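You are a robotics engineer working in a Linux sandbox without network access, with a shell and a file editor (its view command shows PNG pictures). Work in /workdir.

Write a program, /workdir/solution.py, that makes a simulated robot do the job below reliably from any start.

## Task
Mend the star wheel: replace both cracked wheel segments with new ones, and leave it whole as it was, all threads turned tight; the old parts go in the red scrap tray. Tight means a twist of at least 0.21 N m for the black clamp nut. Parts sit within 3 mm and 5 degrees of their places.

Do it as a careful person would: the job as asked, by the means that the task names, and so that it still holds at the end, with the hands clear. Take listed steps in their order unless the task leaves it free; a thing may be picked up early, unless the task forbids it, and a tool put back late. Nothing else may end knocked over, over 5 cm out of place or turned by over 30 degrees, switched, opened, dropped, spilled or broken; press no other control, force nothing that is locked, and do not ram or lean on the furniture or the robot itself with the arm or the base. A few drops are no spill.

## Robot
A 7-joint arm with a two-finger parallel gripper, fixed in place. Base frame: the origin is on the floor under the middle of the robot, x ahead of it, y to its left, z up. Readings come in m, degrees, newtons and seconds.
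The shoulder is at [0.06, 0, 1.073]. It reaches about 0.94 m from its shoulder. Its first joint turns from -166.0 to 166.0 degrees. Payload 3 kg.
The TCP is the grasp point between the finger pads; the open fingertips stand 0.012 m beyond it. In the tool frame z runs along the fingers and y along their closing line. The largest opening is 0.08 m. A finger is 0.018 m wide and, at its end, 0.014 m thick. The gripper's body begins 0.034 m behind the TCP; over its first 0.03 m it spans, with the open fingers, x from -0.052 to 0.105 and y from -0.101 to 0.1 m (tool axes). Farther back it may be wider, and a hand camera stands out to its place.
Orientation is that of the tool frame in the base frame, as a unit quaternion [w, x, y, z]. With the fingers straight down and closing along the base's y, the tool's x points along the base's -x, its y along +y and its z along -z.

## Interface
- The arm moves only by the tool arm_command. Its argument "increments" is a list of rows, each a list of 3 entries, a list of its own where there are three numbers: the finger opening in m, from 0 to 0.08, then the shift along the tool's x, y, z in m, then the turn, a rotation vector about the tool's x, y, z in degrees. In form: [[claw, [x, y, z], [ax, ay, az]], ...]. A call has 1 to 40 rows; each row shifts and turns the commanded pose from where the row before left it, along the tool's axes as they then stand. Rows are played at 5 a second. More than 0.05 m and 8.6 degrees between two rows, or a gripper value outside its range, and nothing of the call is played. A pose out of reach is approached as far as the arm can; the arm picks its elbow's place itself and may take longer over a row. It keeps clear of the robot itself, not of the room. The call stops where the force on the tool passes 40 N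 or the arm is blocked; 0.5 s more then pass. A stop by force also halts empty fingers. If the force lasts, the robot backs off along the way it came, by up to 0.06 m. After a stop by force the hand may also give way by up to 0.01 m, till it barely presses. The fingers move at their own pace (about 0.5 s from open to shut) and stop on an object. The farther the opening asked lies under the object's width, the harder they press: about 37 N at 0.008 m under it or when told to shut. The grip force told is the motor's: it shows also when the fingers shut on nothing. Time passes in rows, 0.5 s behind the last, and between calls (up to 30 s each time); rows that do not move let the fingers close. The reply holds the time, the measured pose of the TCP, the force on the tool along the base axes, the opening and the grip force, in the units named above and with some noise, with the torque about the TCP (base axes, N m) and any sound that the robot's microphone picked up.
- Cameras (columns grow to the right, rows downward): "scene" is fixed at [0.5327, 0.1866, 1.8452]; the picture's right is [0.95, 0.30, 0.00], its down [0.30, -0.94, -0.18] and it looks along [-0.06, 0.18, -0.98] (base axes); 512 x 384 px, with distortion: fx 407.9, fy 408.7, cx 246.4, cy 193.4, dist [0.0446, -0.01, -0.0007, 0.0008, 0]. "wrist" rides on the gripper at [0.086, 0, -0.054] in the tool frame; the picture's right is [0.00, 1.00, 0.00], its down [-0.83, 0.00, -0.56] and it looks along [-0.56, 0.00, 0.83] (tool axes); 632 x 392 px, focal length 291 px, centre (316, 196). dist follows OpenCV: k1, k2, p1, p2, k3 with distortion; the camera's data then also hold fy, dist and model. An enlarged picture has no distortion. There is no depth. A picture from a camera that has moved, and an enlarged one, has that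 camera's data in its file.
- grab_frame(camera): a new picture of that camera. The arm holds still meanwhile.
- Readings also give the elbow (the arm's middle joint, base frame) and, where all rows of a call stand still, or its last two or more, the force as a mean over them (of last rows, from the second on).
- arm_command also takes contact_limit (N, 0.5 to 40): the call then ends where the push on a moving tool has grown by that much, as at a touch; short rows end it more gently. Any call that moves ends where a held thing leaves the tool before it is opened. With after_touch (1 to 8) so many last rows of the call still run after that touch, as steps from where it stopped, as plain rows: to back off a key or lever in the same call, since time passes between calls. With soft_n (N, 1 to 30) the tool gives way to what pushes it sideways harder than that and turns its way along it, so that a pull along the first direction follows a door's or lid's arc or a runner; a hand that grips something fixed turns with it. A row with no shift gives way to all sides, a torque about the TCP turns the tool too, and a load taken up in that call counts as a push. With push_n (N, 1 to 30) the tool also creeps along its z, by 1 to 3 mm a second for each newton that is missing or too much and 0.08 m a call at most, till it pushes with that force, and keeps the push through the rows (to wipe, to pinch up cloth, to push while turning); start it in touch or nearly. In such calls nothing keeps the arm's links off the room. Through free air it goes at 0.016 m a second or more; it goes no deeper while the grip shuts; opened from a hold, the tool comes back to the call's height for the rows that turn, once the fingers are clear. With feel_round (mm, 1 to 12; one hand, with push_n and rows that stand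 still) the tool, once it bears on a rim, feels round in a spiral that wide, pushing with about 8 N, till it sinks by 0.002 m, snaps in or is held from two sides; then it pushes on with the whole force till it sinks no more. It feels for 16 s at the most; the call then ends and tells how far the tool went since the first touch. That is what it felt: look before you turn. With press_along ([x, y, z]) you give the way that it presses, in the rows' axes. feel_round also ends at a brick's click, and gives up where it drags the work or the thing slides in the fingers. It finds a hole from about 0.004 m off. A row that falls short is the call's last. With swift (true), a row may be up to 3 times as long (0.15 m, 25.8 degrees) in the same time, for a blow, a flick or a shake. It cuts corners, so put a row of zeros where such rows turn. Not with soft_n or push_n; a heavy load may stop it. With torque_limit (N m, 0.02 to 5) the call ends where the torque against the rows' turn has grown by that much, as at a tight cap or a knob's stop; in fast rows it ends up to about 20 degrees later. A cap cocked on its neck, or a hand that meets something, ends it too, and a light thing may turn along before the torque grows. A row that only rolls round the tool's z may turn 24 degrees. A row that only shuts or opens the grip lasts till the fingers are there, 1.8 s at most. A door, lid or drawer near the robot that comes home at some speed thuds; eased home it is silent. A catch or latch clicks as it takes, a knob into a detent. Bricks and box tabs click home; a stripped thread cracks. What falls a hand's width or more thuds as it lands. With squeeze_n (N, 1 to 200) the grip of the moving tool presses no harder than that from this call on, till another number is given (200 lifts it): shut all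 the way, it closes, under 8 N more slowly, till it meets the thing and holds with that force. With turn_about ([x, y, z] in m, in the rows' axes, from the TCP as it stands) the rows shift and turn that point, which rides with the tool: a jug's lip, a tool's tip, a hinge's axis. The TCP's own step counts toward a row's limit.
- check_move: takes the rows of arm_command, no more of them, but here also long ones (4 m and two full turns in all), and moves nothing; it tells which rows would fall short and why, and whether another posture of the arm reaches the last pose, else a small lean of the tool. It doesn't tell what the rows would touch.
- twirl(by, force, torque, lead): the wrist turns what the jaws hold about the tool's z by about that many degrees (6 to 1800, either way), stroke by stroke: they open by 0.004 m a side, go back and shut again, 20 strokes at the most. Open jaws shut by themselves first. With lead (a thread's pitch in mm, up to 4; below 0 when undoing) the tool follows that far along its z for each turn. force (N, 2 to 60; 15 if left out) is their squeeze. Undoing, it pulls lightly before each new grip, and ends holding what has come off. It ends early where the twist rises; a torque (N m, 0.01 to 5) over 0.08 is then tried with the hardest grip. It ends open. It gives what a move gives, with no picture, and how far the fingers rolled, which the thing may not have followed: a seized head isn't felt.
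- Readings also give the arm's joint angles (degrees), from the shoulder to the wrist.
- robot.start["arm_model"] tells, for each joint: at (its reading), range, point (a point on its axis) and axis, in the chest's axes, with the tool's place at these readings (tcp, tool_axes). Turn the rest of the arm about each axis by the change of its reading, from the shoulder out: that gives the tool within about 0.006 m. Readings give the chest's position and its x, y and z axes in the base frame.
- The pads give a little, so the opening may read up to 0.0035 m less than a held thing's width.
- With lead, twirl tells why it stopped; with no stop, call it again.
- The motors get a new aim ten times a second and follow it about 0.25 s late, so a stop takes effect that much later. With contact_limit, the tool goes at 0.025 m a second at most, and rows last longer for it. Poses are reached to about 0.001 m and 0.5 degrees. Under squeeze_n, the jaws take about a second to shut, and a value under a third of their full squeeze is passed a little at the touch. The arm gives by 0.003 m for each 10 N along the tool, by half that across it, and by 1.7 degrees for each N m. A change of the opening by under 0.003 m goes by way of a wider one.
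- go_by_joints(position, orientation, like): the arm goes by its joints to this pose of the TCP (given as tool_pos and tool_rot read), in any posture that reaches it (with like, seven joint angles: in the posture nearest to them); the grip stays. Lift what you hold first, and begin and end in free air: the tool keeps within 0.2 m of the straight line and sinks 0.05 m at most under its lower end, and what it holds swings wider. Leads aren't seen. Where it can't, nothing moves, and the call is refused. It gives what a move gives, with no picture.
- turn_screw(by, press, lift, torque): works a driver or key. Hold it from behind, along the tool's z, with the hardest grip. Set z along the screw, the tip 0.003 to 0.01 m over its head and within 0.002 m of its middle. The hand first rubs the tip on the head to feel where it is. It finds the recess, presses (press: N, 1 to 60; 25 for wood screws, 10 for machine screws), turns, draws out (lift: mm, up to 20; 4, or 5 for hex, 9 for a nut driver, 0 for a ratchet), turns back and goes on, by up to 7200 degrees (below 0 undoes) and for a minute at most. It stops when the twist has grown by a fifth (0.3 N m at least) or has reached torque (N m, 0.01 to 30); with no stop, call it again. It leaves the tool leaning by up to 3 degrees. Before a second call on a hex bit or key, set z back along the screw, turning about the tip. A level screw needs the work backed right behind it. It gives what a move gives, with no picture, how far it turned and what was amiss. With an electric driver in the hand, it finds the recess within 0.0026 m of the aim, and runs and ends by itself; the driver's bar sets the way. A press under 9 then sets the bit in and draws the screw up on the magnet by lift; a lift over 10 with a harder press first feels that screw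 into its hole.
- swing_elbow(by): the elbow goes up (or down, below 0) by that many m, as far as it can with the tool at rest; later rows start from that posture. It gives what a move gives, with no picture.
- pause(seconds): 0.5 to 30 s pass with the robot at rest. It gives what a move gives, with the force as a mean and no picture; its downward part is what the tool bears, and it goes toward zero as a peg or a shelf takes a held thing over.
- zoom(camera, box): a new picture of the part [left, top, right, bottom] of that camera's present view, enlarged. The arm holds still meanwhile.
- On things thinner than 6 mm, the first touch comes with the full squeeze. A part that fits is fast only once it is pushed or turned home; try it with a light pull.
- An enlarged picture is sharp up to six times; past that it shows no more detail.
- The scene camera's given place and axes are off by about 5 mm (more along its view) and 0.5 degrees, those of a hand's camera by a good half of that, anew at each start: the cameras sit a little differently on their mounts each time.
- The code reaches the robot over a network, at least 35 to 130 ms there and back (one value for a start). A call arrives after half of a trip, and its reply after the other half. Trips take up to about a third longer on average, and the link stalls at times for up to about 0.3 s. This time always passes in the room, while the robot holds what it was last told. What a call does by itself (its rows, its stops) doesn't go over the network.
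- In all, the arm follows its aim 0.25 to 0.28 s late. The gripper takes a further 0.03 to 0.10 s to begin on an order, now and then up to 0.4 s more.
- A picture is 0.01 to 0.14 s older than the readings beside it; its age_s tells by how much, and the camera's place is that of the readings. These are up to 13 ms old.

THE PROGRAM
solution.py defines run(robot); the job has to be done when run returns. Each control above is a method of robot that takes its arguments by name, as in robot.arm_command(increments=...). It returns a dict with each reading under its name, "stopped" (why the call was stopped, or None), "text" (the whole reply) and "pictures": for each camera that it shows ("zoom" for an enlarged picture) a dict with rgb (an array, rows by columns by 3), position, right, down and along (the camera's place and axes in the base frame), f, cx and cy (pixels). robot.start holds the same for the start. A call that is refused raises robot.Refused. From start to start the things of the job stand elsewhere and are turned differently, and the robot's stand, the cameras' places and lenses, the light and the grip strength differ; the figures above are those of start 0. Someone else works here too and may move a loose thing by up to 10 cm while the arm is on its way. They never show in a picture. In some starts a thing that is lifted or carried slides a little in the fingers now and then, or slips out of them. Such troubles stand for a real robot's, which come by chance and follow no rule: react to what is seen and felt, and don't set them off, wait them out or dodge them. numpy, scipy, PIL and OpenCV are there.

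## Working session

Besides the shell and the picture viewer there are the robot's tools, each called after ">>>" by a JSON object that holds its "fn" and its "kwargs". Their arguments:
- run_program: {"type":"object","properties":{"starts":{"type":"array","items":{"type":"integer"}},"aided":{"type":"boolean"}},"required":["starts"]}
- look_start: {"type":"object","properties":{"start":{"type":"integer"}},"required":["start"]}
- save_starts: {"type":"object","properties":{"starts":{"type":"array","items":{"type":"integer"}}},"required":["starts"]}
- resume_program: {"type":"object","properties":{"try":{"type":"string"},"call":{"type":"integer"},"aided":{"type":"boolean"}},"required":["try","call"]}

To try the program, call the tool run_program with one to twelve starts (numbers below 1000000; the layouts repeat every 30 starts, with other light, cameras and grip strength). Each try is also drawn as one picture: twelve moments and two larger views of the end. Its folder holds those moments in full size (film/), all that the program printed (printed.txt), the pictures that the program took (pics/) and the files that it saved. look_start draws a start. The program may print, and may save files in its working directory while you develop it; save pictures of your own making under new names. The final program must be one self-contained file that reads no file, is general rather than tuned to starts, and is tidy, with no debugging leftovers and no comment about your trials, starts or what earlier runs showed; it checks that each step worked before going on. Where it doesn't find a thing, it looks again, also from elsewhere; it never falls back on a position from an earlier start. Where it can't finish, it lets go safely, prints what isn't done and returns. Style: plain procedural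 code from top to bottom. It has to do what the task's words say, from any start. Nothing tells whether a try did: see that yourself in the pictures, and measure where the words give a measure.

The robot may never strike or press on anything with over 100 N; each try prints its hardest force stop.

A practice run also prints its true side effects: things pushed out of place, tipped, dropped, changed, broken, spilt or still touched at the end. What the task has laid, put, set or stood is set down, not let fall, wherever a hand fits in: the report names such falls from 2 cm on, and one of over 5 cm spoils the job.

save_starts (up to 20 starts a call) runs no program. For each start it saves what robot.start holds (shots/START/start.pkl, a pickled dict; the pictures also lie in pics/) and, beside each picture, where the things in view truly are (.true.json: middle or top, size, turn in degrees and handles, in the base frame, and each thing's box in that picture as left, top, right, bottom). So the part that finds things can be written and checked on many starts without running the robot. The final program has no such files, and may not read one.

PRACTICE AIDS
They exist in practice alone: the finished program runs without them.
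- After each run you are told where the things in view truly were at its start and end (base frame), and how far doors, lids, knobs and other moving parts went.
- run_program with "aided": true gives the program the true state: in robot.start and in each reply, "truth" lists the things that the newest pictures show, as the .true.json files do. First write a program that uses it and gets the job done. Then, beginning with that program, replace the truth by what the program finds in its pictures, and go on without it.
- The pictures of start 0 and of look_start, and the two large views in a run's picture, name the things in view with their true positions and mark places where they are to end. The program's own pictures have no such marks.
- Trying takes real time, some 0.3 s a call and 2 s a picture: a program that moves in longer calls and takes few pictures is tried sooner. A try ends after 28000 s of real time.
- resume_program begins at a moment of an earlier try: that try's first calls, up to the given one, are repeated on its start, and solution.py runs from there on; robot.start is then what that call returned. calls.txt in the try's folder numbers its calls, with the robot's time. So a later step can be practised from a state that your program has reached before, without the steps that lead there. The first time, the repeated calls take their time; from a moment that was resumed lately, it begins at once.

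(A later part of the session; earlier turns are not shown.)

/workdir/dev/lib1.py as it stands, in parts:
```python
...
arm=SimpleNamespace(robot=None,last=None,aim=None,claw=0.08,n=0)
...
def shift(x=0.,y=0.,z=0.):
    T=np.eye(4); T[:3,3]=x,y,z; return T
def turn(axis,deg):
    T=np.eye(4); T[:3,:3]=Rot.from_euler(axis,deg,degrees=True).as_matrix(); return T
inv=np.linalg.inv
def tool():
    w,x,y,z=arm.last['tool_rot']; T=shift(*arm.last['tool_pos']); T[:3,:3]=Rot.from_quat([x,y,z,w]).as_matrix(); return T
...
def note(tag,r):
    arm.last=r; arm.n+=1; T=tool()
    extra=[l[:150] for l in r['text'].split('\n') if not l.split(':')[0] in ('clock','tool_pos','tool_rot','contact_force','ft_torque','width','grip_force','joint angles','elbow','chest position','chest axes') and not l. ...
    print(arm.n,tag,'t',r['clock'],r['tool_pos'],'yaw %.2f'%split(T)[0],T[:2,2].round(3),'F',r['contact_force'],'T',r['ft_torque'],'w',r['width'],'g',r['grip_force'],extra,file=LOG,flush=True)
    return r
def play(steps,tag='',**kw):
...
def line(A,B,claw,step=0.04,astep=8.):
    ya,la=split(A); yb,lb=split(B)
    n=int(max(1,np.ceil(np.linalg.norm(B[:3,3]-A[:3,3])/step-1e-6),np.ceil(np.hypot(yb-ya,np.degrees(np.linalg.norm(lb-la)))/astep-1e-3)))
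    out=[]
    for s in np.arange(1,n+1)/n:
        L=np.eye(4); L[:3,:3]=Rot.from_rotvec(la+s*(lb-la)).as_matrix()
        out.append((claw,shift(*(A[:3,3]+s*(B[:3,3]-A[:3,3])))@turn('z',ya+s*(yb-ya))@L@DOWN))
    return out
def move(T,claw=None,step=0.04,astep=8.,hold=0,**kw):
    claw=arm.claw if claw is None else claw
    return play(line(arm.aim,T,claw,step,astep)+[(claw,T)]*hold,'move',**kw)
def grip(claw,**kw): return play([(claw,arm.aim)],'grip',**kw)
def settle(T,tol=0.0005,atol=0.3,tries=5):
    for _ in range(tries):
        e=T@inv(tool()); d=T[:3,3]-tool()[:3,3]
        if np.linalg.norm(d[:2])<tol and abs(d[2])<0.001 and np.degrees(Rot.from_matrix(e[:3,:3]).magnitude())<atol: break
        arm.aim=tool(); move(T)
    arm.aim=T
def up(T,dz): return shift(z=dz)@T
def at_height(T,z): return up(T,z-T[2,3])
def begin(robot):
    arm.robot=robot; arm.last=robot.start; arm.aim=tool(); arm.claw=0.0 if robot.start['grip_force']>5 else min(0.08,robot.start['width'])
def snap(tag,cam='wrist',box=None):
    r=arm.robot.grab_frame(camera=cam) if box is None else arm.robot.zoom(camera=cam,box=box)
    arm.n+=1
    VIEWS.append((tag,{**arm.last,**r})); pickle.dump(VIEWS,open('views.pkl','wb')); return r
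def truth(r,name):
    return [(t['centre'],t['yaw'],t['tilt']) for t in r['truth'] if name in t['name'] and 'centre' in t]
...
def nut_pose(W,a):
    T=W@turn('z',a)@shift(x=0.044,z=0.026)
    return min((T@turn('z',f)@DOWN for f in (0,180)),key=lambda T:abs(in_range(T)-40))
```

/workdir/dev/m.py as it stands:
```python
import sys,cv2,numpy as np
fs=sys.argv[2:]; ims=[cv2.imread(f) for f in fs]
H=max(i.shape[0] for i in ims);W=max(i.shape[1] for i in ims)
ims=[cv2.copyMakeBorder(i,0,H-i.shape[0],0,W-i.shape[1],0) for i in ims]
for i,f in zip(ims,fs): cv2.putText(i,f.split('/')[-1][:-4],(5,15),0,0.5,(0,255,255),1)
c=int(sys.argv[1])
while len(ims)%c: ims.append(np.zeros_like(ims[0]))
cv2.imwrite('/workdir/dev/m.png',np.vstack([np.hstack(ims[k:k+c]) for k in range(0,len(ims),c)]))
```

View /workdir/start0/pics/000_scene.png

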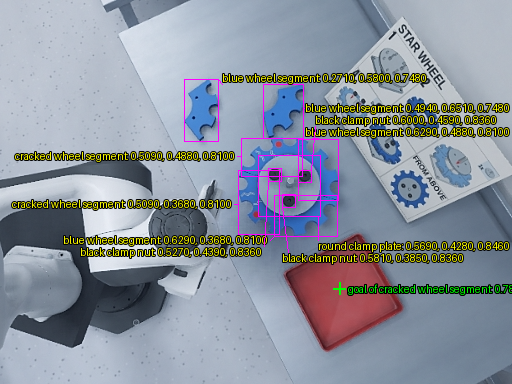

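View /workdir/start0/pics/000_wrist.png

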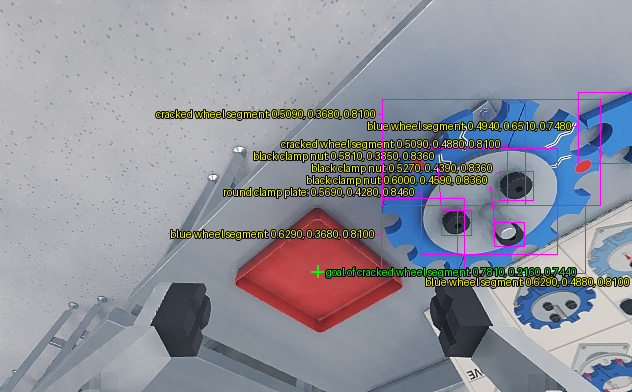

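```bash
cd /workdir; sed -n 236,300p runs/013_start9/calls.txt | cut -c1-150; sed -n 50,66p runs/013_start9/log.txt | cut -c1-200; cat runs/013_start9/printed.txt | cut -c1-250
```

```text
236 458.5 s arm_command
237 460.7 s arm_command
238 462.2 s arm_command
239 463.2 s arm_command
240 463.9 s arm_command
241 464.9 s arm_command
242 465.7 s arm_command
243 466.4 s arm_command
244 469.7 s arm_command
245 470.5 s arm_command
246 471.2 s arm_command
247 472.0 s arm_command
248 473.0 s arm_command
249 473.7 s arm_command
250 474.7 s arm_command
251 474.7 s grab_frame
252 478.2 s arm_command
253 479.1 s arm_command
254 480.3 s arm_command
255 480.4 s grab_frame
256 483.9 s arm_command
257 485.3 s arm_command
258 486.1 s arm_command
259 487.8 s arm_command
260 488.8 s arm_command
261 490.8 s arm_command
262 494.3 s arm_command
263 495.1 s arm_command
264 495.9 s arm_command
265 496.0 s grab_frame
266 499.4 s arm_command
267 500.1 s arm_command
268 500.9 s arm_command
269 501.7 s arm_command
270 502.5 s arm_command
271 503.3 s arm_command
272 506.6 s arm_command
273 507.4 s arm_command
274 508.2 s arm_command
275 511.6 s arm_command
276 512.4 s arm_command
277 513.1 s arm_command
278 513.9 s arm_command
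279 514.7 s arm_command
280 515.5 s arm_command
281 516.3 s arm_command
282 519.6 s arm_command
283 520.6 s arm_command
284 521.3 s arm_command
285 522.1 s arm_command
286 522.9 s arm_command
287 523.7 s arm_command
288 524.5 s arm_command
289 527.9 s arm_command
290 528.6 s arm_command
291 529.4 s arm_command
292 530.2 s arm_command
293 531.0 s arm_command
294 531.8 s arm_command
295 532.7 s arm_command
296 532.8 s grab_frame
297 536.2 s arm_command
298 537.1 s arm_command
299 538.1 s arm_command
300 538.2 s grab_frame
56 move [0.0256 0.663  0.93  ] t 483.9 [0.0244, 0.6618, 0.9279] yaw 45.28 [ 0.003 -0.001] F [0.1, 0.4, -0.3] T [0.0, -0.01, -0.03] w 0.0401 g 0.1 []
57 move [0.0256 0.663  0.815 ] t 485.3 [0.0245, 0.6615, 0.8134] yaw 45.03 [ 0.    -0.006] F [-1.1, 0.3, 0.3] T [0.02, 0.02, -0.01] w 0.0401 g 0.0 []
58 move [0.0256 0.663  0.815 ] t 486.1 [0.026, 0.6628, 0.8149] yaw 45.03 [0.    0.004] F [0.0, 0.0, 0.1] T [-0.03, -0.01, -0.03] w 0.0401 g 0.1 []
59 move [0.0256 0.663  0.785 ] t 487.8 [0.0259, 0.6628, 0.7852] yaw 45.03 [0.001 0.003] F [-0.6, 0.2, -0.2] T [0.0, 0.0, 0.01] w 0.0401 g 0.1 []
60 grip [0.0256 0.663  0.785 ] t 488.8 [0.0259, 0.6628, 0.7852] yaw 45.03 [0.001 0.003] F [0.2, 0.0, -0.2] T [-0.02, 0.0, 0.01] w 0.0 g 33.5 ['mean force: [0.14, 0.03, 0.11]']
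61 move [0.0256 0.663  0.9   ] t 490.8 [0.0254, 0.6627, 0.8993] yaw 45.03 [0.001 0.003] F [0.2, 0.8, -0.4] T [-0.02, 0.04, -0.03] w 0.0 g 33.4 []
62 move [0.499  0.3572 0.9   ] t 494.3 [0.499, 0.358, 0.8984] yaw 45.18 [-0.002  0.006] F [-0.2, 0.0, -0.3] T [0.0, -0.02, 0.0] w 0.0 g 33.4 []
63 move [0.499  0.3572 0.887 ] t 495.1 [0.4982, 0.358, 0.8857] yaw 45.13 [0.    0.004] F [0.3, -0.6, 0.1] T [-0.02, 0.03, 0.02] w 0.0 g 33.4 []
64 move [0.499  0.3572 0.887 ] t 495.9 [0.4994, 0.357, 0.8866] yaw 45.13 [0.    0.004] F [-0.5, 1.0, 0.4] T [0.0, 0.01, 0.01] w 0.0 g 33.3 []
66 move [0.499  0.3572 0.86  ] t 499.4 [0.4998, 0.3569, 0.8597] yaw 45.18 [-0.    -0.004] F [-1.0, -0.5, 0.9] T [0.0, -0.02, 0.03] w 0.0 g 33.7 []
67 move [0.4983 0.3565 0.887 ] t 500.1 [0.4998, 0.3555, 0.8866] yaw 45.18 [ 0.002 -0.004] F [-0.6, -0.2, 1.0] T [0.01, -0.01, 0.01] w 0.0 g 33.1 []
68 move [0.4983 0.3565 0.887 ] t 500.9 [0.4987, 0.3577, 0.8863] yaw 44.56 [0.    0.004] F [-0.5, -0.5, 0.2] T [-0.01, 0.0, 0.03] w 0.0 g 33.9 []
69 move [0.4983 0.3565 0.887 ] t 501.7 [0.498, 0.3556, 0.8877] yaw 45.03 [ 0.002 -0.004] F [0.0, 0.7, -0.5] T [-0.02, 0.02, -0.01] w 0.0 g 33.2 []
70 move [0.4983 0.3565 0.887 ] t 502.5 [0.4977, 0.3566, 0.8873] yaw 45.03 [ 0.002 -0.004] F [-0.1, 0.0, 0.6] T [-0.01, 0.0, 0.0] w 0.0 g 32.9 []
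71 move [0.4983 0.3565 0.887 ] t 503.3 [0.4983, 0.3566, 0.8867] yaw 45.13 [0.001 0.003] F [0.3, -0.4, -0.3] T [0.0, 0.03, 0.02] w 0.0 g 33.9 []
72 move [0.4983 0.3565 0.86  ] t 506.6 [0.4982, 0.3566, 0.8609] yaw 45.13 [0.001 0.003] F [0.3, 0.2, 0.0] T [0.03, 0.01, -0.02] w 0.0 g 33.3 []
73 move [0.4983 0.3579 0.887 ] t 507.4 [0.4983, 0.3575, 0.8865] yaw 45.03 [-0.006  0.004] F [0.1, -0.5, 0.3] T [0.01, 0.03, 0.01] w 0.0 g 32.9 []
seg (0, 0) [-0.1 -0.2] False dz 1.0 [-0.0002  0.    ] [-0.2  0.3  1.3]
seg (1.5, 0) [1.7 0.3] False dz 1.2 [0.0004 0.0006] [-1.2 -0.1  0.5]
seg (0, 1.5) [-0.1  1.7] False dz 17.0 [-0.0001  0.002 ] [ 0.   0.6 -0.9]
seg (-2.5, 0) [-2.2  0. ] False dz 15.5 [-0.0015  0.0009] [ 0.   0.2 -0.8]
seg (0, -2.5) [ 0.9 -2.5] False dz 1.5 [-0.0002 -0.0001] [ 3.4  3.8 -2.2]
seg (0, 0) [-0.4 -0. ] False dz 1.1 [0.0003 0.0001] [0.1 0.8 0.7]
[([0.558, 0.417, 0.81], -45.0, 0), ([0.439, 0.297, 0.81], 135.0, 0), ([0.586, 0.469, 0.748], -59.0, 0), ([0.559, 0.297, 0.81], -135.0, 0)]
[([0.058, 0.588, 0.768], -44.0, 0)]
plate (0, 0) [-0.1 -0.4] True dz -3.3 [-0.0004 -0.0008] [-1.  -0.5  0.9]
plate (1, 0) [0.9 0.1] True dz -2.1 [0.001  0.0001] [0.3 0.2 0. ]
plate (0, 1) [0.  1.1] True dz -1.7 [-0.0003  0.0014] [-0.3  0.5  0.4]
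plate (-2, 0) [-2.6  0.4] True dz -1.9 [-0.0018  0.0007] [0.6 0.2 0. ]
plate (0, -2) [-0.1 -2.2] True dz -2.1 [-0.0004 -0.002 ] [0.4 0.5 0.3]
[([0.058, 0.588, 0.768], -44.0, 0)]
plate (0, 0) [-0.2  0.8] True dz -2.7 [0.0004 0.0006] [ 0.9 -0.3 -0.2]
[([0.058, 0.588, 0.768], -44.0, 0)]
[([0.64, -0.011, 0.75], -38.0, 0), ([0.53, 0.388, 0.855], -110.0, 0), ([0.591, 0.039, 0.75], -105.0, 0)]
nut (0, 0) [-0.4 -0.2] False dz 6.8 [0.0003 0.0006] [-0.5 -0.3  0. ]
nut (1, 0) [1.1 0.5] False dz 7.2 [0.0007 0.0005] [ 0.6  0.  -0.7]
nut (0, 1) [-0.4  0.8] False dz 7.7 [0.0005 0.0006] [-0.2  0.4  1.1]
nut (-2, 0) [-2.1 -0.6] False dz 8.9 [-0.0023 -0.0004] [ 0.1  0.4 -0.4]
nut (0, -2) [ 0.2 -2. ] False dz 8.9 [ 0.0001 -0.0015] [-0.5 -0.1  0. ]
nut (3, 0) [2.9 0.2] False dz 9.9 [0.0029 0.0006] [-0.8 -0.2  0.2]
[([0.64, -0.011, 0.75], -38.0, 0), ([0.531, 0.389, 0.853], -105.0, 0), ([0.591, 0.039, 0.75], -105.0, 0)]
nut (0, 0) [-0.3 -0.4] False dz 8.6 [0.0003 0.0004] [-1.2 -0.5  0. ]
150
```

```bash
cd /workdir; python3 dev/m.py 3 runs/012_start9/pics/{005,008,057,067,168,170,181,183,191,193,195,202}_wrist.png
```

```text
(no output)
```

View /workdir/dev/m.png

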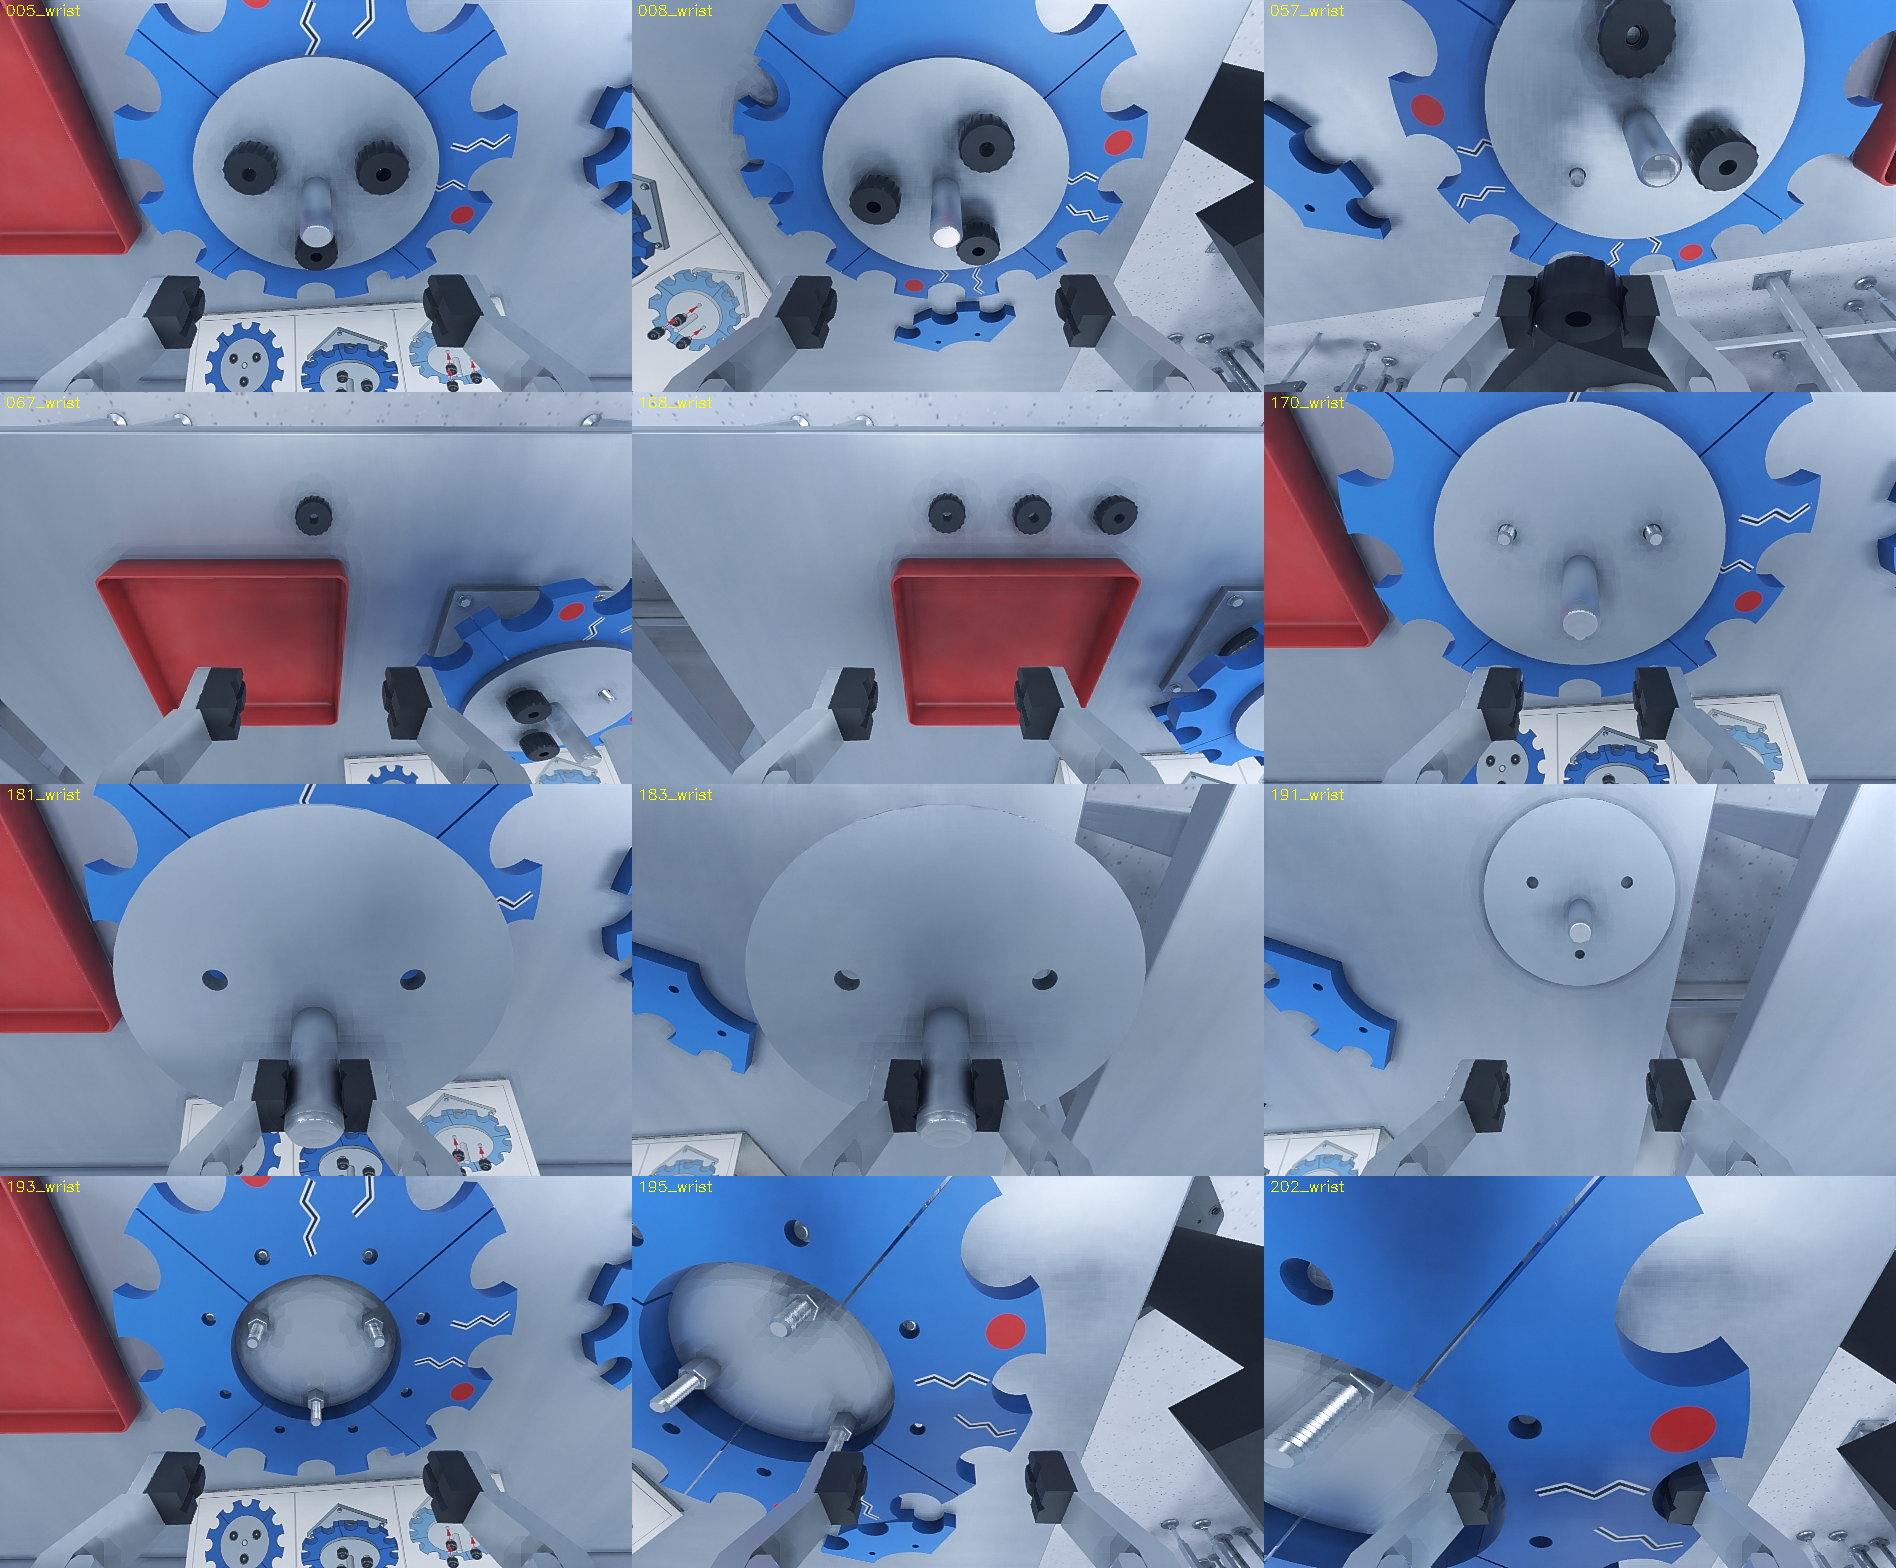

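```bash
cd /workdir; sed -n 128,165p runs/012_start9/log.txt | cut -c1-170; sed -n 140,162p runs/012_start9/calls.txt
```

```text
146 move [0.0252 0.6612 0.92  ] t 349.1 [0.025, 0.6631, 0.9213] yaw 44.92 [0.002 0.001] F [-0.4, 0.2, -4.4] T [0.01, 0.04, 0.0] w 0.0179 g 43.3 []
148 move [0.0252 0.6612 0.795 ] t 350.7 [0.0253, 0.6629, 0.7961] yaw 44.92 [-0.004  0.005] F [-0.5, -0.5, -5.4] T [-0.02, 0.01, 0.0] w 0.0179 g 42.5 []
149 move [0.0252 0.6612 0.775 ] t 352.9 [0.0256, 0.6629, 0.7847] yaw 44.92 [-0.002 -0.001] F [-0.3, 0.9, -3.1] T [-0.1, -0.01, -0.02] w 0.0179 g 43.2 ["stopped in row 8: 
150 grip [0.0256 0.6629 0.7847] t 353.8 [0.0248, 0.6631, 0.785] yaw 44.77 [-0.003  0.001] F [1.0, 0.0, -0.2] T [-0.04, 0.04, 0.03] w 0.05 g 0.0 ['mean force: [-0.01, -0.0
151 move [0.0252 0.6612 0.83  ] t 354.8 [0.0254, 0.6599, 0.8299] yaw 44.77 [-0.001  0.002] F [0.7, 0.8, 0.5] T [0.02, 0.04, -0.04] w 0.05 g 0.1 []
153 move [0.0252 0.6612 0.93  ] t 356.1 [0.024, 0.6591, 0.9303] yaw 44.77 [-0.003  0.001] F [-0.1, -0.3, -0.6] T [0.02, 0.0, 0.01] w 0.05 g 0.2 []
155 move [0.4849 0.343  0.933 ] t 359.5 [0.4844, 0.3413, 0.9332] yaw 45.03 [-0.003  0.003] F [-0.8, -0.7, 0.4] T [-0.05, -0.04, -0.02] w 0.0797 g 0.0 []
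157 move [0.441  0.2992 0.877 ] t 362.6 [0.4393, 0.2977, 0.8762] yaw 135.08 [0.003 0.007] F [-0.2, -0.1, 0.3] T [0.0, 0.03, -0.01] w 0.0579 g 0.0 []
159 move [0.441  0.2992 0.842 ] t 363.4 [0.4398, 0.2977, 0.8414] yaw 134.97 [0.003 0.007] F [-0.7, 0.4, 0.8] T [-0.03, -0.06, 0.02] w 0.0579 g 0.1 []
160 move [0.441  0.2992 0.842 ] t 364.2 [0.4409, 0.2983, 0.842] yaw 134.97 [ 0.004 -0.002] F [0.2, -0.7, -0.2] T [-0.01, 0.04, 0.0] w 0.0579 g 0.0 []
161 move [0.441  0.2992 0.842 ] t 365.0 [0.4408, 0.2992, 0.8417] yaw 134.87 [-0.005 -0.002] F [-0.8, -0.1, 0.2] T [-0.02, 0.04, -0.01] w 0.0579 g 0.1 []
162 move [0.441  0.2992 0.842 ] t 365.8 [0.442, 0.2993, 0.8417] yaw 134.87 [-0.005 -0.002] F [0.3, 0.3, 0.5] T [0.01, 0.01, -0.02] w 0.0579 g 0.0 []
163 move [0.441  0.2992 0.842 ] t 366.6 [0.4407, 0.2995, 0.842] yaw 134.97 [ 0.004 -0.002] F [0.4, -0.5, -0.4] T [-0.01, 0.02, 0.0] w 0.0579 g 0.1 []
164 move [0.441  0.2992 0.817 ] t 368.1 [0.4406, 0.2993, 0.8172] yaw 135.33 [ 0.004 -0.002] F [-0.1, -0.4, 0.0] T [0.02, 0.0, -0.01] w 0.0579 g 0.0 []
166 grip [0.441  0.2992 0.817 ] t 369.7 [0.4406, 0.2993, 0.8172] yaw 135.33 [ 0.004 -0.002] F [0.0, 1.0, -0.5] T [-0.04, -0.02, -0.03] w 0.0502 g 43.3 ['mean force: [0.19
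167 move [0.441  0.2992 0.867 ] t 372.3 [0.4404, 0.2991, 0.8671] yaw 135.33 [ 0.004 -0.002] F [-0.2, 0.8, -1.1] T [0.01, 0.02, 0.05] w 0.0502 g 42.4 []
169 move [0.441  0.2992 0.917 ] t 373.4 [0.4389, 0.2997, 0.9177] yaw 135.33 [ 0.004 -0.002] F [0.4, -0.3, -1.2] T [-0.03, 0.01, -0.02] w 0.0502 g 43.4 []
170 move [0.6744 0.1083 0.92  ] t 375.5 [0.6749, 0.1101, 0.9224] yaw 135.33 [0.004 0.   ] F [-1.0, -0.2, -0.9] T [-0.03, -0.02, -0.01] w 0.0502 g 43.2 []
172 move [0.6744 0.1083 0.804 ] t 376.9 [0.6751, 0.111, 0.8057] yaw 135.33 [ 0.004 -0.002] F [0.5, -0.1, -1.0] T [-0.04, 0.01, -0.03] w 0.0502 g 43.4 []
173 move [0.6744 0.1083 0.749 ] t 381.1 [0.6752, 0.1104, 0.7591] yaw 135.33 [ 0.004 -0.002] F [-0.6, -0.3, 0.6] T [-0.03, 0.03, -0.02] w 0.0502 g 43.2 ["stopped in row 18
174 grip [0.6752 0.1104 0.7591] t 382.1 [0.6752, 0.1104, 0.7592] yaw 135.33 [ 0.004 -0.002] F [-0.1, -0.2, 0.2] T [-0.01, -0.01, 0.03] w 0.0601 g 0.1 ['mean force: [0.23,
175 move [0.6744 0.1083 0.93  ] t 383.6 [0.6749, 0.1084, 0.9296] yaw 134.87 [-0.001  0.007] F [-1.3, -0.1, -1.6] T [0.02, -0.03, -0.02] w 0.0601 g 0.1 []
177 move [0.441  0.4151 0.877 ] t 386.7 [0.4419, 0.4149, 0.8775] yaw 44.77 [0.004 0.002] F [0.2, -0.6, -0.7] T [0.03, 0.04, 0.01] w 0.0581 g 0.1 []
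179 move [0.441  0.4151 0.842 ] t 387.7 [0.4422, 0.4145, 0.8429] yaw 45.13 [0.    0.004] F [0.0, -0.1, -0.5] T [-0.01, -0.02, 0.02] w 0.0581 g 0.1 []
180 move [0.441  0.4151 0.842 ] t 388.6 [0.4411, 0.415, 0.8415] yaw 44.77 [ 0.001 -0.002] F [0.6, 0.8, 0.3] T [0.0, -0.01, -0.01] w 0.0581 g 0.0 []
181 move [0.441  0.4151 0.817 ] t 390.2 [0.4405, 0.4154, 0.8174] yaw 44.77 [ 0.003 -0.001] F [0.6, 0.5, -0.8] T [0.01, 0.01, 0.02] w 0.0581 g 0.1 []
183 grip [0.441  0.4151 0.817 ] t 391.7 [0.4407, 0.415, 0.817] yaw 44.77 [ 0.003 -0.001] F [0.9, 1.4, 0.8] T [0.0, 0.0, 0.04] w 0.0502 g 43.7 ['mean force: [0.32, -0.47, 
184 move [0.441  0.4151 0.867 ] t 394.3 [0.4403, 0.4158, 0.8673] yaw 44.77 [ 0.003 -0.001] F [0.1, 0.8, -1.2] T [0.02, 0.0, 0.0] w 0.0502 g 43.0 []
186 move [0.441  0.4151 0.917 ] t 395.4 [0.4403, 0.4155, 0.9167] yaw 44.77 [ 0.001 -0.002] F [-0.4, 0.0, -1.8] T [-0.03, 0.0, 0.01] w 0.0502 g 42.5 []
187 move [0.7479 0.1818 0.92  ] t 398.4 [0.7471, 0.1806, 0.9186] yaw 134.61 [-0.002  0.001] F [0.0, -0.3, -1.0] T [-0.01, -0.02, -0.04] w 0.0502 g 43.1 []
189 move [0.7479 0.1818 0.804 ] t 400.4 [0.7468, 0.1813, 0.802] yaw 134.82 [ 0. -0.] F [-0.3, -1.2, -1.4] T [0.0, 0.0, -0.04] w 0.0502 g 43.4 []
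190 move [0.7479 0.1818 0.749 ] t 404.4 [0.7463, 0.1813, 0.7591] yaw 134.82 [ 0. -0.] F [-0.6, 0.1, 0.7] T [0.09, -0.03, 0.04] w 0.0502 g 42.3 ["stopped in row 17: the fo
191 grip [0.7463 0.1813 0.7591] t 405.4 [0.7463, 0.1813, 0.7591] yaw 134.82 [ 0. -0.] F [0.8, -0.9, -0.1] T [0.01, -0.01, 0.01] w 0.0601 g 0.0 ['mean force: [-0.12, -0.08
192 move [0.7479 0.1818 0.93  ] t 407.1 [0.7474, 0.1823, 0.9318] yaw 134.82 [ 0. -0.] F [0.2, 0.6, 0.4] T [-0.02, -0.02, 0.01] w 0.0601 g 0.0 []
194 move [0.4849 0.343  0.918 ] t 410.5 [0.4844, 0.3431, 0.9174] yaw 45.28 [ 0.002 -0.006] F [-0.3, -0.9, -0.5] T [0.02, 0.01, -0.01] w 0.08 g 0.1 []
196 move [0.5131 0.343  0.918 ] t 413.8 [0.5128, 0.3429, 0.9175] yaw 134.97 [ 0.005 -0.004] F [0.1, -0.1, 0.1] T [0.01, -0.01, -0.01] w 0.08 g 0.0 []
198 move [0.5131 0.3713 0.918 ] t 417.0 [0.5132, 0.3715, 0.9183] yaw 225.03 [0.006 0.002] F [0.0, 0.6, -0.3] T [-0.03, 0.0, -0.01] w 0.08 g 0.0 []
140 337.3 s arm_command
141 338.1 s arm_command
142 338.8 s arm_command
143 341.4 s arm_command
144 342.4 s arm_command
145 342.4 s grab_frame
146 345.4 s arm_command
147 345.5 s grab_frame
148 349.1 s arm_command
149 349.1 s grab_frame
150 350.7 s arm_command
151 352.9 s arm_command
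152 353.8 s arm_command
153 354.8 s arm_command
154 354.9 s grab_frame
155 356.1 s arm_command
156 356.1 s grab_frame
157 359.5 s arm_command
158 359.6 s grab_frame
159 362.6 s arm_command
160 362.6 s grab_frame
161 363.4 s arm_command
162 364.2 s arm_command
```

```bash
cd /workdir; cp dev/lib1.py solution.py; cat >> solution.py <<'EOF'
def F(): return np.round(arm.last.get('mean force',arm.last['contact_force']),1)
def run(robot):
    begin(robot)
    W=shift(0.499,0.3572,0.818)@turn('z',45)
    T=W@shift(z=0.045)@DOWN
    for off in ((0,0,0),(1,0,0),(0,1,0),(-2,0,0),(0,-2,0),(0,0,2),(0,0,0)):
        A=T@shift(off[0]/1000,off[1]/1000)@turn('z',off[2])
        move(up(A,0.024)); settle(up(A,0.024)); e=(inv(T)@tool())[:2,3]*1000
        ok=move(up(A,-0.003),step=0.002,contact_limit=6)
        print('plate',off,e.round(1),ok,'dz %.1f'%((tool()[2,3]-T[2,3])*1000),(inv(T)@tool())[:2,3].round(4),F())
    grip(0.05); move(up(T,0.07)); r=snap('plate_placed'); print(truth(r,'plate'))
    for k,(p,a) in enumerate((((0.542,0.089),0),((0.591,0.039),120))):
        N=shift(*p,0.758)@turn('z',45)@DOWN
        move(at_height(N,0.93)); move(up(N,0.06)); r=snap('nut'); c=min(truth(r,'nut'),key=lambda t:np.hypot(t[0][0]-p[0],t[0][1]-p[1]))[0]
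        N=shift(*c[:2],0.758)@turn('z',45)@DOWN
        move(up(N,0.03)); settle(up(N,0.03)); move(N,step=0.006,contact_limit=5); grip(0)
        move(at_height(N,0.90))
        G=nut_pose(W,a); A=G@turn('z',-48)
        move(at_height(A,0.90)); move(up(A,0.018)); settle(up(A,0.018)); r=snap('nut_over');print(truth(r,'nut'))
        ok=move(up(A,0.002),step=0.002,contact_limit=5)
        z=tool()[2,3]; print('touch',z)
        G=at_height(G,z-0.001)
        for i in range(30):
            A=G@turn('z',-48); G=up(G,-0.00125*96/360); B=G@turn('z',48)
            if i:
                play([(0.04,arm.aim)]+line(arm.aim,A,0.04,astep=24)+[(0.04,A),(0.0,A)],'back')
            ok=play(line(A,B,0.0,astep=12 if k==0 else 24),'on',torque_limit=0.12)
            o=(inv(G)@tool())
            print(i,ok,'z %.4f'%tool()[2,3],'ang %.1f'%np.degrees(np.arctan2(o[1,0],o[0,0])),F(),arm.last['ft_torque'],end=' ')
            if i<3 or i%5==0 or not ok: print(min(truth(snap('turn'),'nut'),key=lambda t:-t[0][2] if np.hypot(t[0][0]-G[0,3],t[0][1]-G[1,3])<0.02 else 0),end='')
            print()
            if not ok: print(arm.last['text']); break
        if k==0:
          for i in range(12):
            play([(0.0,arm.aim@turn('z',1.0))],'tight'); o=(inv(G)@tool())
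            q=np.mean([robot.pause(seconds=0.5)['ft_torque'][2] for _ in range(4)])
            print('ang %.1f'%np.degrees(np.arctan2(o[1,0],o[0,0])),F(),'%.3f'%q)
            if abs(q)>0.4: break
        else:
            grip(0.04); move(G@turn('z',-30),astep=24)
            r=note('twirl',robot.twirl(by=60,torque=0.3,lead=1.25)); print(r['text']); arm.aim=tool()
        grip(0.04); move(at_height(arm.aim,0.92))
EOF
```

```text
(no output)
```

>>> {"fn": "resume_program", "kwargs": {"try": "012_start9", "call": 146, "aided": true}}

```text
start 9: the program crashed; ended at 613 s after 194 calls; force stops 0; side effects: sw nut2 is still touched; picture: runs/014_start9/film.png
truly, at the start (base frame, m): blue wheel segment middle [0.558, 0.417, 0.81], turned -45.0 degrees; blue wheel segment middle [0.285, 0.556, 0.748], turned -116.0 degrees; blue wheel segment middle [0.586, 0.469, 0.748], turned -59.0 degrees; blue wheel segment middle [0.558, 0.297, 0.81], turned -135.0 degrees; round clamp plate middle [0.499, 0.357, 0.846], turned -45.0 degrees; black clamp nut middle [0.53, 0.388, 0.836], turned -45.0 degrees; black clamp nut middle [0.456, 0.368, 0.836], turned -45.0 degrees; black clamp nut middle [0.51, 0.315, 0.836], turned -45.0 degrees; cracked wheel segment middle [0.439, 0.417, 0.81], turned 45.0 degrees; cracked wheel segment middle [0.439, 0.297, 0.81], turned 135.0 degrees; red scrap tray top [0.711, 0.145, 0.744], turned -45.0 degrees
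truly, at the end (base frame, m): blue wheel segment middle [0.558, 0.417, 0.81], turned -45.0 degrees; blue wheel segment middle [0.285, 0.556, 0.748], turned -116.0 degrees; blue wheel segment middle [0.586, 0.469, 0.748], turned -59.0 degrees; blue wheel segment middle [0.558, 0.297, 0.81], turned -135.0 degrees; round clamp plate middle [0.499, 0.358, 0.846], turned -45.0 degrees; black clamp nut middle [0.64, -0.011, 0.75], turned -38.0 degrees; black clamp nut middle [0.53, 0.388, 0.836], turned -134.0 degrees; black clamp nut middle [0.456, 0.368, 0.844], turned 61.0 degrees; cracked wheel segment middle [0.438, 0.417, 0.81], turned 45.0 degrees; cracked wheel segment middle [0.439, 0.298, 0.81], turned 135.0 degrees; red scrap tray top [0.711, 0.145, 0.744], turned -45.0 degrees; red scrap tray middle [0.711, 0.145, 0.757], turned -45.0 degrees; leaflet middle [0.708, 0.632, 0.873], turned -40.0 degrees
5  1. ] [0.01, -0.02, -0.04] 
15 True z 0.8497 ang 48.6 [-1.  -2.9 -0.4] [0.24, 0.01, -0.01] ([0.53, 0.388, 0.838], 154.0, 0)
16 True z 0.8497 ang 48.0 [-3.5 -2.8  1. ] [0.25, 0.02, -0.03] 
17 True z 0.8495 ang 48.3 [-4.2 -3.1  0.5] [0.13, -0.06, -0.01] 
18 True z 0.8496 ang 48.4 [-1.2 -2.6 -0.7] [0.18, -0.05, 0.0] 
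19 True z 0.8504 ang 48.3 [ 0.5 -2.4 -0.2] [0.03, 0.02, -0.02] 
20 True z 0.8503 ang 48.8 [-0.7 -3.   0.5] [0.0, -0.01, -0.03] ([0.53, 0.388, 0.837], 33.0, 0)
21 True z 0.8505 ang 48.6 [-1.6 -3.2  0.3] [0.29, 0.02, 0.07] 
22 False z 0.8510 ang 3.4 [-1.   1.  -0.8] [-0.08, -0.02, 0.15] ([0.53, 0.388, 0.836], -122.0, 0)
clock: 530.7
tool_pos: [0.5304, 0.3889, 0.851]
tool_rot: [-0.001, -0.355, 0.935, 0.001]
contact_force: [-1.0, 1.0, -0.8]
ft_torque: [-0.08, -0.02, 0.15]
width: 0.0285
grip_force: 43.2
joint angles: [26.3, 29.2, 13.6, 113.8, -10.5, 38.3, 4.9]
elbow: [0.2527, 0.1171, 1.3098]
joints allow a turn about the tool's z of: [150.0, -240.0]
chest position: [-0.0001, -0.0001, 1.0729]
chest axes: [[1.0, 0.0, 0.0], [0.0, 1.0, 0.0], [0.0, 0.0, 1.0]]
stopped in row 6: the torque grew by the amount asked; the commanded pose is now the measured one
ang 4.5 [-1.2 -0.9  2.6] 0.128
ang 5.2 [-0.9  0.4  3.4] 0.120
ang 6.1 [-0.4 -1.   3.1] 0.147
ang 7.1 [ 0.  -0.4  3. ] 0.190
ang 8.2 [0.9 0.1 1.6] 0.075
ang 9.0 [-0.2 -0.8  3.5] 0.133
ang 10.1 [ 0.  -1.3  3.3] 0.232
ang 11.0 [-0.8 -0.2  0.8] 0.075
ang 12.0 [-0.4 -2.   2.3] 0.133
ang 13.0 [-0.2 -0.5  3.5] 0.242
ang 14.3 [0.6 1.2 0.5] 0.280
ang 15.1 [0.  0.  0.6] 0.073
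[([0.64, -0.011, 0.75], -38.0, 0), ([0.53, 0.388, 0.836], -134.0, 0), ([0.456, 0.368, 0.854], 63.0, 0)]
touch 0.8512
Traceback (most recent call last):
  File "solution.py", line 99, in run
    ok=play(line(A,B,0.0,astep=12 if k==0 else 24),'on',torque_limit=0.12)
  File "solution.py", line 32, in play
    r=note(tag+' '+str(at[:3,3]),arm.robot.arm_command(increments=rows,**kw)); arm.claw=claw; arm.aim=at
                                 ~~~~~~~~~~~~~~~~~~~~~^^^^^^^^^^^^^^^^^^^^^^
Refused: row 1 steps farther than a row can; nothing moved
```

```bash
cd /workdir; head -45 runs/014_start9/printed.txt | cut -c1-200; tail -32 runs/014_start9/log.txt | cut -c1-200
```

```text
plate (0, 0, 0) [-0.8  0.3] False dz 0.1 [-0.0006  0.0001] [-1.5 -0.2 -2. ]
plate (1, 0, 0) [1.1 0.1] False dz -0.2 [0.0007 0.0004] [ 0.   0.4 -2.5]
plate (0, 1, 0) [0.2 1.1] True dz -0.1 [-0.0004  0.0008] [-0.1 -0.6 -0.1]
plate (-2, 0, 0) [-1.5 -0.5] False dz 16.7 [-0.0011 -0.0003] [ 0.4  0.3 -4.5]
plate (0, -2, 0) [-0.4 -2.3] False dz 17.0 [-0.0004 -0.0027] [-1.3 -0.1 -0.8]
plate (0, 0, 2) [-0.5 -0.8] False dz 16.9 [-0.0004 -0.0007] [-0.5  0.2 -2.6]
plate (0, 0, 0) [-0.1 -0.1] False dz 0.1 [-0.0008 -0.0001] [ 0.8  0.4 -2.4]
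[([0.499, 0.358, 0.846], -45.0, 0)]
[([0.64, -0.011, 0.75], -38.0, 0), ([0.53, 0.388, 0.855], -110.0, 0), ([0.591, 0.039, 0.75], -105.0, 0)]
touch 0.8511
0 True z 0.8509 ang 48.2 [-5.7 -4.   1.4] [0.03, -0.01, 0.01] ([0.53, 0.388, 0.843], 156.0, 0)
1 True z 0.8500 ang 48.4 [-0.7 -3.3  1. ] [0.0, 0.04, 0.01] ([0.53, 0.388, 0.843], 60.0, 0)
2 True z 0.8491 ang 48.4 [-3.8 -0.3  0.2] [0.26, -0.06, 0.01] ([0.53, 0.388, 0.843], -36.0, 0)
3 True z 0.8494 ang 48.4 [-4. -3.  0.] [0.08, -0.04, -0.03] 
4 True z 0.8497 ang 48.3 [-3.8 -2.1 -0.5] [0.04, -0.03, 0.05] 
5 True z 0.8492 ang 48.6 [-4.3 -3.  -0.1] [0.03, -0.02, -0.01] ([0.53, 0.388, 0.842], 34.0, 0)
6 True z 0.8498 ang 48.3 [-3.  -3.5  0.3] [0.04, -0.02, -0.01] 
7 True z 0.8499 ang 48.4 [-1.3 -3.1 -0.1] [-0.04, -0.01, 0.05] 
8 True z 0.8499 ang 48.4 [-0.5 -3.   0.9] [0.05, 0.01, 0.01] 
9 True z 0.8498 ang 48.4 [-4.8 -1.8  0.4] [-0.12, -0.05, -0.01] 
10 True z 0.8500 ang 48.2 [-0.8 -3.2  1.5] [0.05, 0.02, -0.06] ([0.53, 0.388, 0.84], -86.0, 0)
11 True z 0.8500 ang 48.2 [-3.2 -3.4  1. ] [0.07, -0.05, 0.03] 
12 True z 0.8498 ang 48.4 [-0.7 -3.8  0.6] [-0.03, -0.04, -0.03] 
13 True z 0.8495 ang 48.2 [-4.9 -3.6  0.1] [0.06, -0.03, -0.01] 
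14 True z 0.8497 ang 48.2 [-3.3 -4.5  1. ] [0.01, -0.02, -0.04] 
15 True z 0.8497 ang 48.6 [-1.  -2.9 -0.4] [0.24, 0.01, -0.01] ([0.53, 0.388, 0.838], 154.0, 0)
16 True z 0.8497 ang 48.0 [-3.5 -2.8  1. ] [0.25, 0.02, -0.03] 
17 True z 0.8495 ang 48.3 [-4.2 -3.1  0.5] [0.13, -0.06, -0.01] 
18 True z 0.8496 ang 48.4 [-1.2 -2.6 -0.7] [0.18, -0.05, 0.0] 
19 True z 0.8504 ang 48.3 [ 0.5 -2.4 -0.2] [0.03, 0.02, -0.02] 
20 True z 0.8503 ang 48.8 [-0.7 -3.   0.5] [0.0, -0.01, -0.03] ([0.53, 0.388, 0.837], 33.0, 0)
21 True z 0.8505 ang 48.6 [-1.6 -3.2  0.3] [0.29, 0.02, 0.07] 
22 False z 0.8510 ang 3.4 [-1.   1.  -0.8] [-0.08, -0.02, 0.15] ([0.53, 0.388, 0.836], -122.0, 0)
clock: 530.7
tool_pos: [0.5304, 0.3889, 0.851]
tool_rot: [-0.001, -0.355, 0.935, 0.001]
contact_force: [-1.0, 1.0, -0.8]
ft_torque: [-0.08, -0.02, 0.15]
width: 0.0285
grip_force: 43.2
joint angles: [26.3, 29.2, 13.6, 113.8, -10.5, 38.3, 4.9]
elbow: [0.2527, 0.1171, 1.3098]
joints allow a turn about the tool's z of: [150.0, -240.0]
chest position: [-0.0001, -0.0001, 1.0729]
chest axes: [[1.0, 0.0, 0.0], [0.0, 1.0, 0.0], [0.0, 0.0, 1.0]]
110 back [0.5301 0.3883 0.8434] t 519.0 [0.5295, 0.389, 0.8505] yaw 92.92 [-0.004 -0.002] F [-4.7, -2.2, 0.8] T [-0.05, 0.03, -0.02] w 0.0288 g 42.9 ['mean force: [-2.26, -0.65, 0.5]']
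111 on [0.5301 0.3883 0.8431] t 521.1 [0.5306, 0.3881, 0.8503] yaw -3.78 [-0.004  0.004] F [-0.7, -3.0, 0.5] T [0.0, -0.01, -0.03] w 0.0288 g 43.2 []
113 back [0.5301 0.3883 0.8431] t 524.0 [0.5297, 0.3892, 0.8509] yaw 92.92 [-0.006 -0.006] F [-3.8, -0.7, 1.5] T [0.0, 0.02, 0.03] w 0.0291 g 43.4 ['mean force: [-1.72, -0.44, 0.47]']
114 on [0.5301 0.3883 0.8428] t 526.2 [0.5307, 0.3883, 0.8505] yaw -3.55 [-0.006  0.004] F [-1.6, -3.2, 0.3] T [0.29, 0.02, 0.07] w 0.0291 g 42.8 []
115 back [0.5301 0.3883 0.8428] t 529.0 [0.5296, 0.389, 0.8511] yaw 93.00 [-0.004 -0.002] F [-3.6, -1.0, 0.6] T [0.04, 0.01, 0.0] w 0.0288 g 42.6 ['mean force: [-1.6, -0.25, 0.09]']
116 on [0.5301 0.3883 0.8424] t 530.7 [0.5304, 0.3889, 0.851] yaw 41.58 [-0.003  0.001] F [-1.0, 1.0, -0.8] T [-0.08, -0.02, 0.15] w 0.0285 g 43.2 ['stopped in row 6: the torque grew by the amount ask
118 tight [0.5304 0.3889 0.851 ] t 532.3 [0.5304, 0.3889, 0.851] yaw 40.50 [-0.003  0.001] F [-1.2, -0.9, 2.6] T [0.0, -0.07, -0.01] w 0.0285 g 43.3 []
119 tight [0.5304 0.3889 0.851 ] t 537.3 [0.5304, 0.3889, 0.8509] yaw 39.77 [-0.004 -0.001] F [-0.9, 0.4, 3.4] T [0.05, 0.0, 0.23] w 0.0285 g 43.1 []
120 tight [0.5304 0.3889 0.851 ] t 542.3 [0.5304, 0.3889, 0.8509] yaw 38.90 [-0.003 -0.003] F [-0.4, -1.0, 3.1] T [0.25, 0.13, 0.23] w 0.0285 g 42.7 []
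121 tight [0.5304 0.3889 0.851 ] t 547.4 [0.5304, 0.3888, 0.8508] yaw 37.92 [-0.003 -0.003] F [0.0, -0.4, 3.0] T [0.19, 0.02, 0.3] w 0.0285 g 42.9 []
122 tight [0.5304 0.3889 0.851 ] t 552.4 [0.5304, 0.3888, 0.8508] yaw 36.83 [-0.005 -0.004] F [0.9, 0.1, 1.6] T [0.28, 0.14, 0.25] w 0.0285 g 42.9 []
123 tight [0.5304 0.3889 0.851 ] t 557.4 [0.5304, 0.3888, 0.8508] yaw 36.00 [-0.003 -0.003] F [-0.2, -0.8, 3.5] T [-0.21, -0.04, 0.25] w 0.0285 g 42.9 []
124 tight [0.5304 0.3889 0.851 ] t 562.4 [0.5305, 0.3888, 0.8507] yaw 34.91 [-0.005 -0.004] F [0.0, -1.3, 3.3] T [0.17, 0.1, 0.31] w 0.0285 g 43.1 []
125 tight [0.5304 0.3889 0.851 ] t 567.4 [0.5305, 0.3888, 0.8506] yaw 33.97 [-0.005 -0.004] F [-0.8, -0.2, 0.8] T [-0.21, -0.16, 0.19] w 0.0285 g 42.8 []
126 tight [0.5304 0.3889 0.851 ] t 572.4 [0.5305, 0.3887, 0.8506] yaw 32.99 [-0.005 -0.004] F [-0.4, -2.0, 2.3] T [-0.04, -0.02, 0.36] w 0.0285 g 42.7 []
127 tight [0.5304 0.3889 0.851 ] t 577.5 [0.5305, 0.3887, 0.8505] yaw 32.05 [-0.003 -0.003] F [-0.2, -0.5, 3.5] T [0.03, 0.1, 0.4] w 0.0285 g 43.0 []
128 tight [0.5304 0.3889 0.851 ] t 582.5 [0.5304, 0.3886, 0.8504] yaw 30.74 [-0.005 -0.004] F [0.6, 1.2, 0.5] T [-0.1, -0.02, 0.44] w 0.0285 g 42.8 []
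129 tight [0.5304 0.3889 0.851 ] t 587.5 [0.5304, 0.3886, 0.8503] yaw 29.91 [-0.005 -0.003] F [0.0, 0.0, 0.6] T [-0.19, -0.05, 0.46] w 0.0285 g 43.3 []
130 grip [0.5304 0.3889 0.851 ] t 592.7 [0.5305, 0.3885, 0.8503] yaw 29.55 [-0.005 -0.003] F [-0.9, 1.0, -0.5] T [0.0, 0.0, -0.02] w 0.0403 g 0.1 ['mean force: [-0.25, -0.05, -0.21]']
131 move [0.5304 0.3889 0.92  ] t 593.7 [0.53, 0.3887, 0.918] yaw 29.55 [-0.005 -0.003] F [0.6, 0.6, -1.7] T [0.0, -0.02, -0.01] w 0.0403 g 0.0 []
132 move [0.591 0.039 0.93 ] t 596.3 [0.5885, 0.0394, 0.9305] yaw 44.67 [0.002 0.001] F [0.6, 0.4, -0.5] T [-0.03, 0.01, 0.0] w 0.0403 g 0.1 []
133 move [0.591 0.039 0.818] t 597.6 [0.589, 0.0378, 0.8183] yaw 44.67 [0. 0.] F [0.0, 0.2, 0.7] T [0.0, 0.02, 0.0] w 0.0403 g 0.1 []
135 move [0.591 0.039 0.788] t 598.7 [0.5893, 0.0389, 0.7876] yaw 44.67 [0. 0.] F [0.0, -0.1, 1.1] T [0.0, 0.0, -0.02] w 0.0403 g 0.1 []
136 move [0.591 0.039 0.788] t 599.4 [0.5907, 0.039, 0.7879] yaw 44.67 [0. 0.] F [-0.1, 0.1, 0.0] T [-0.01, -0.01, 0.01] w 0.0403 g 0.0 []
137 move [0.591 0.039 0.788] t 600.2 [0.5907, 0.039, 0.7878] yaw 45.18 [0. 0.] F [-0.3, -0.6, -0.9] T [-0.02, 0.04, 0.0] w 0.0403 g 0.1 []
138 move [0.591 0.039 0.758] t 602.0 [0.591, 0.0391, 0.7575] yaw 45.18 [0. 0.] F [-0.3, -0.7, -0.1] T [-0.01, -0.01, -0.02] w 0.0403 g 0.0 []
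139 grip [0.591 0.039 0.758] t 603.0 [0.591, 0.0388, 0.7576] yaw 45.18 [0. 0.] F [0.9, -0.3, -0.1] T [-0.02, -0.02, -0.02] w 0.029 g 43.0 ['mean force: [-0.17, -0.16, 0.11]']
140 move [0.591 0.039 0.9  ] t 604.4 [0.5905, 0.038, 0.8997] yaw 45.18 [-0.001  0.002] F [-0.1, 0.4, 0.1] T [0.0, 0.02, 0.0] w 0.029 g 42.9 []
141 move [0.4565 0.3686 0.9   ] t 609.1 [0.4546, 0.3689, 0.9] yaw 213.24 [0. 0.] F [-0.1, -0.4, 0.1] T [-0.02, 0.01, -0.01] w 0.029 g 43.2 []
142 move [0.4565 0.3686 0.862 ] t 609.9 [0.4548, 0.3678, 0.8619] yaw 213.10 [0. 0.] F [-0.6, -0.6, -0.4] T [-0.03, -0.01, 0.0] w 0.029 g 43.3 []
143 move [0.4565 0.3686 0.862 ] t 610.7 [0.4567, 0.3684, 0.8613] yaw 213.10 [0. 0.] F [0.5, 0.1, 0.3] T [0.01, 0.0, -0.02] w 0.029 g 43.4 []
145 move [0.4565 0.3686 0.846 ] t 612.7 [0.4565, 0.3688, 0.8512] yaw 213.10 [ 0.001 -0.002] F [-1.1, 0.2, -0.7] T [-0.01, -0.07, 0.04] w 0.029 g 42.8 ["stopped in row 7: the force on the tool changed 
```

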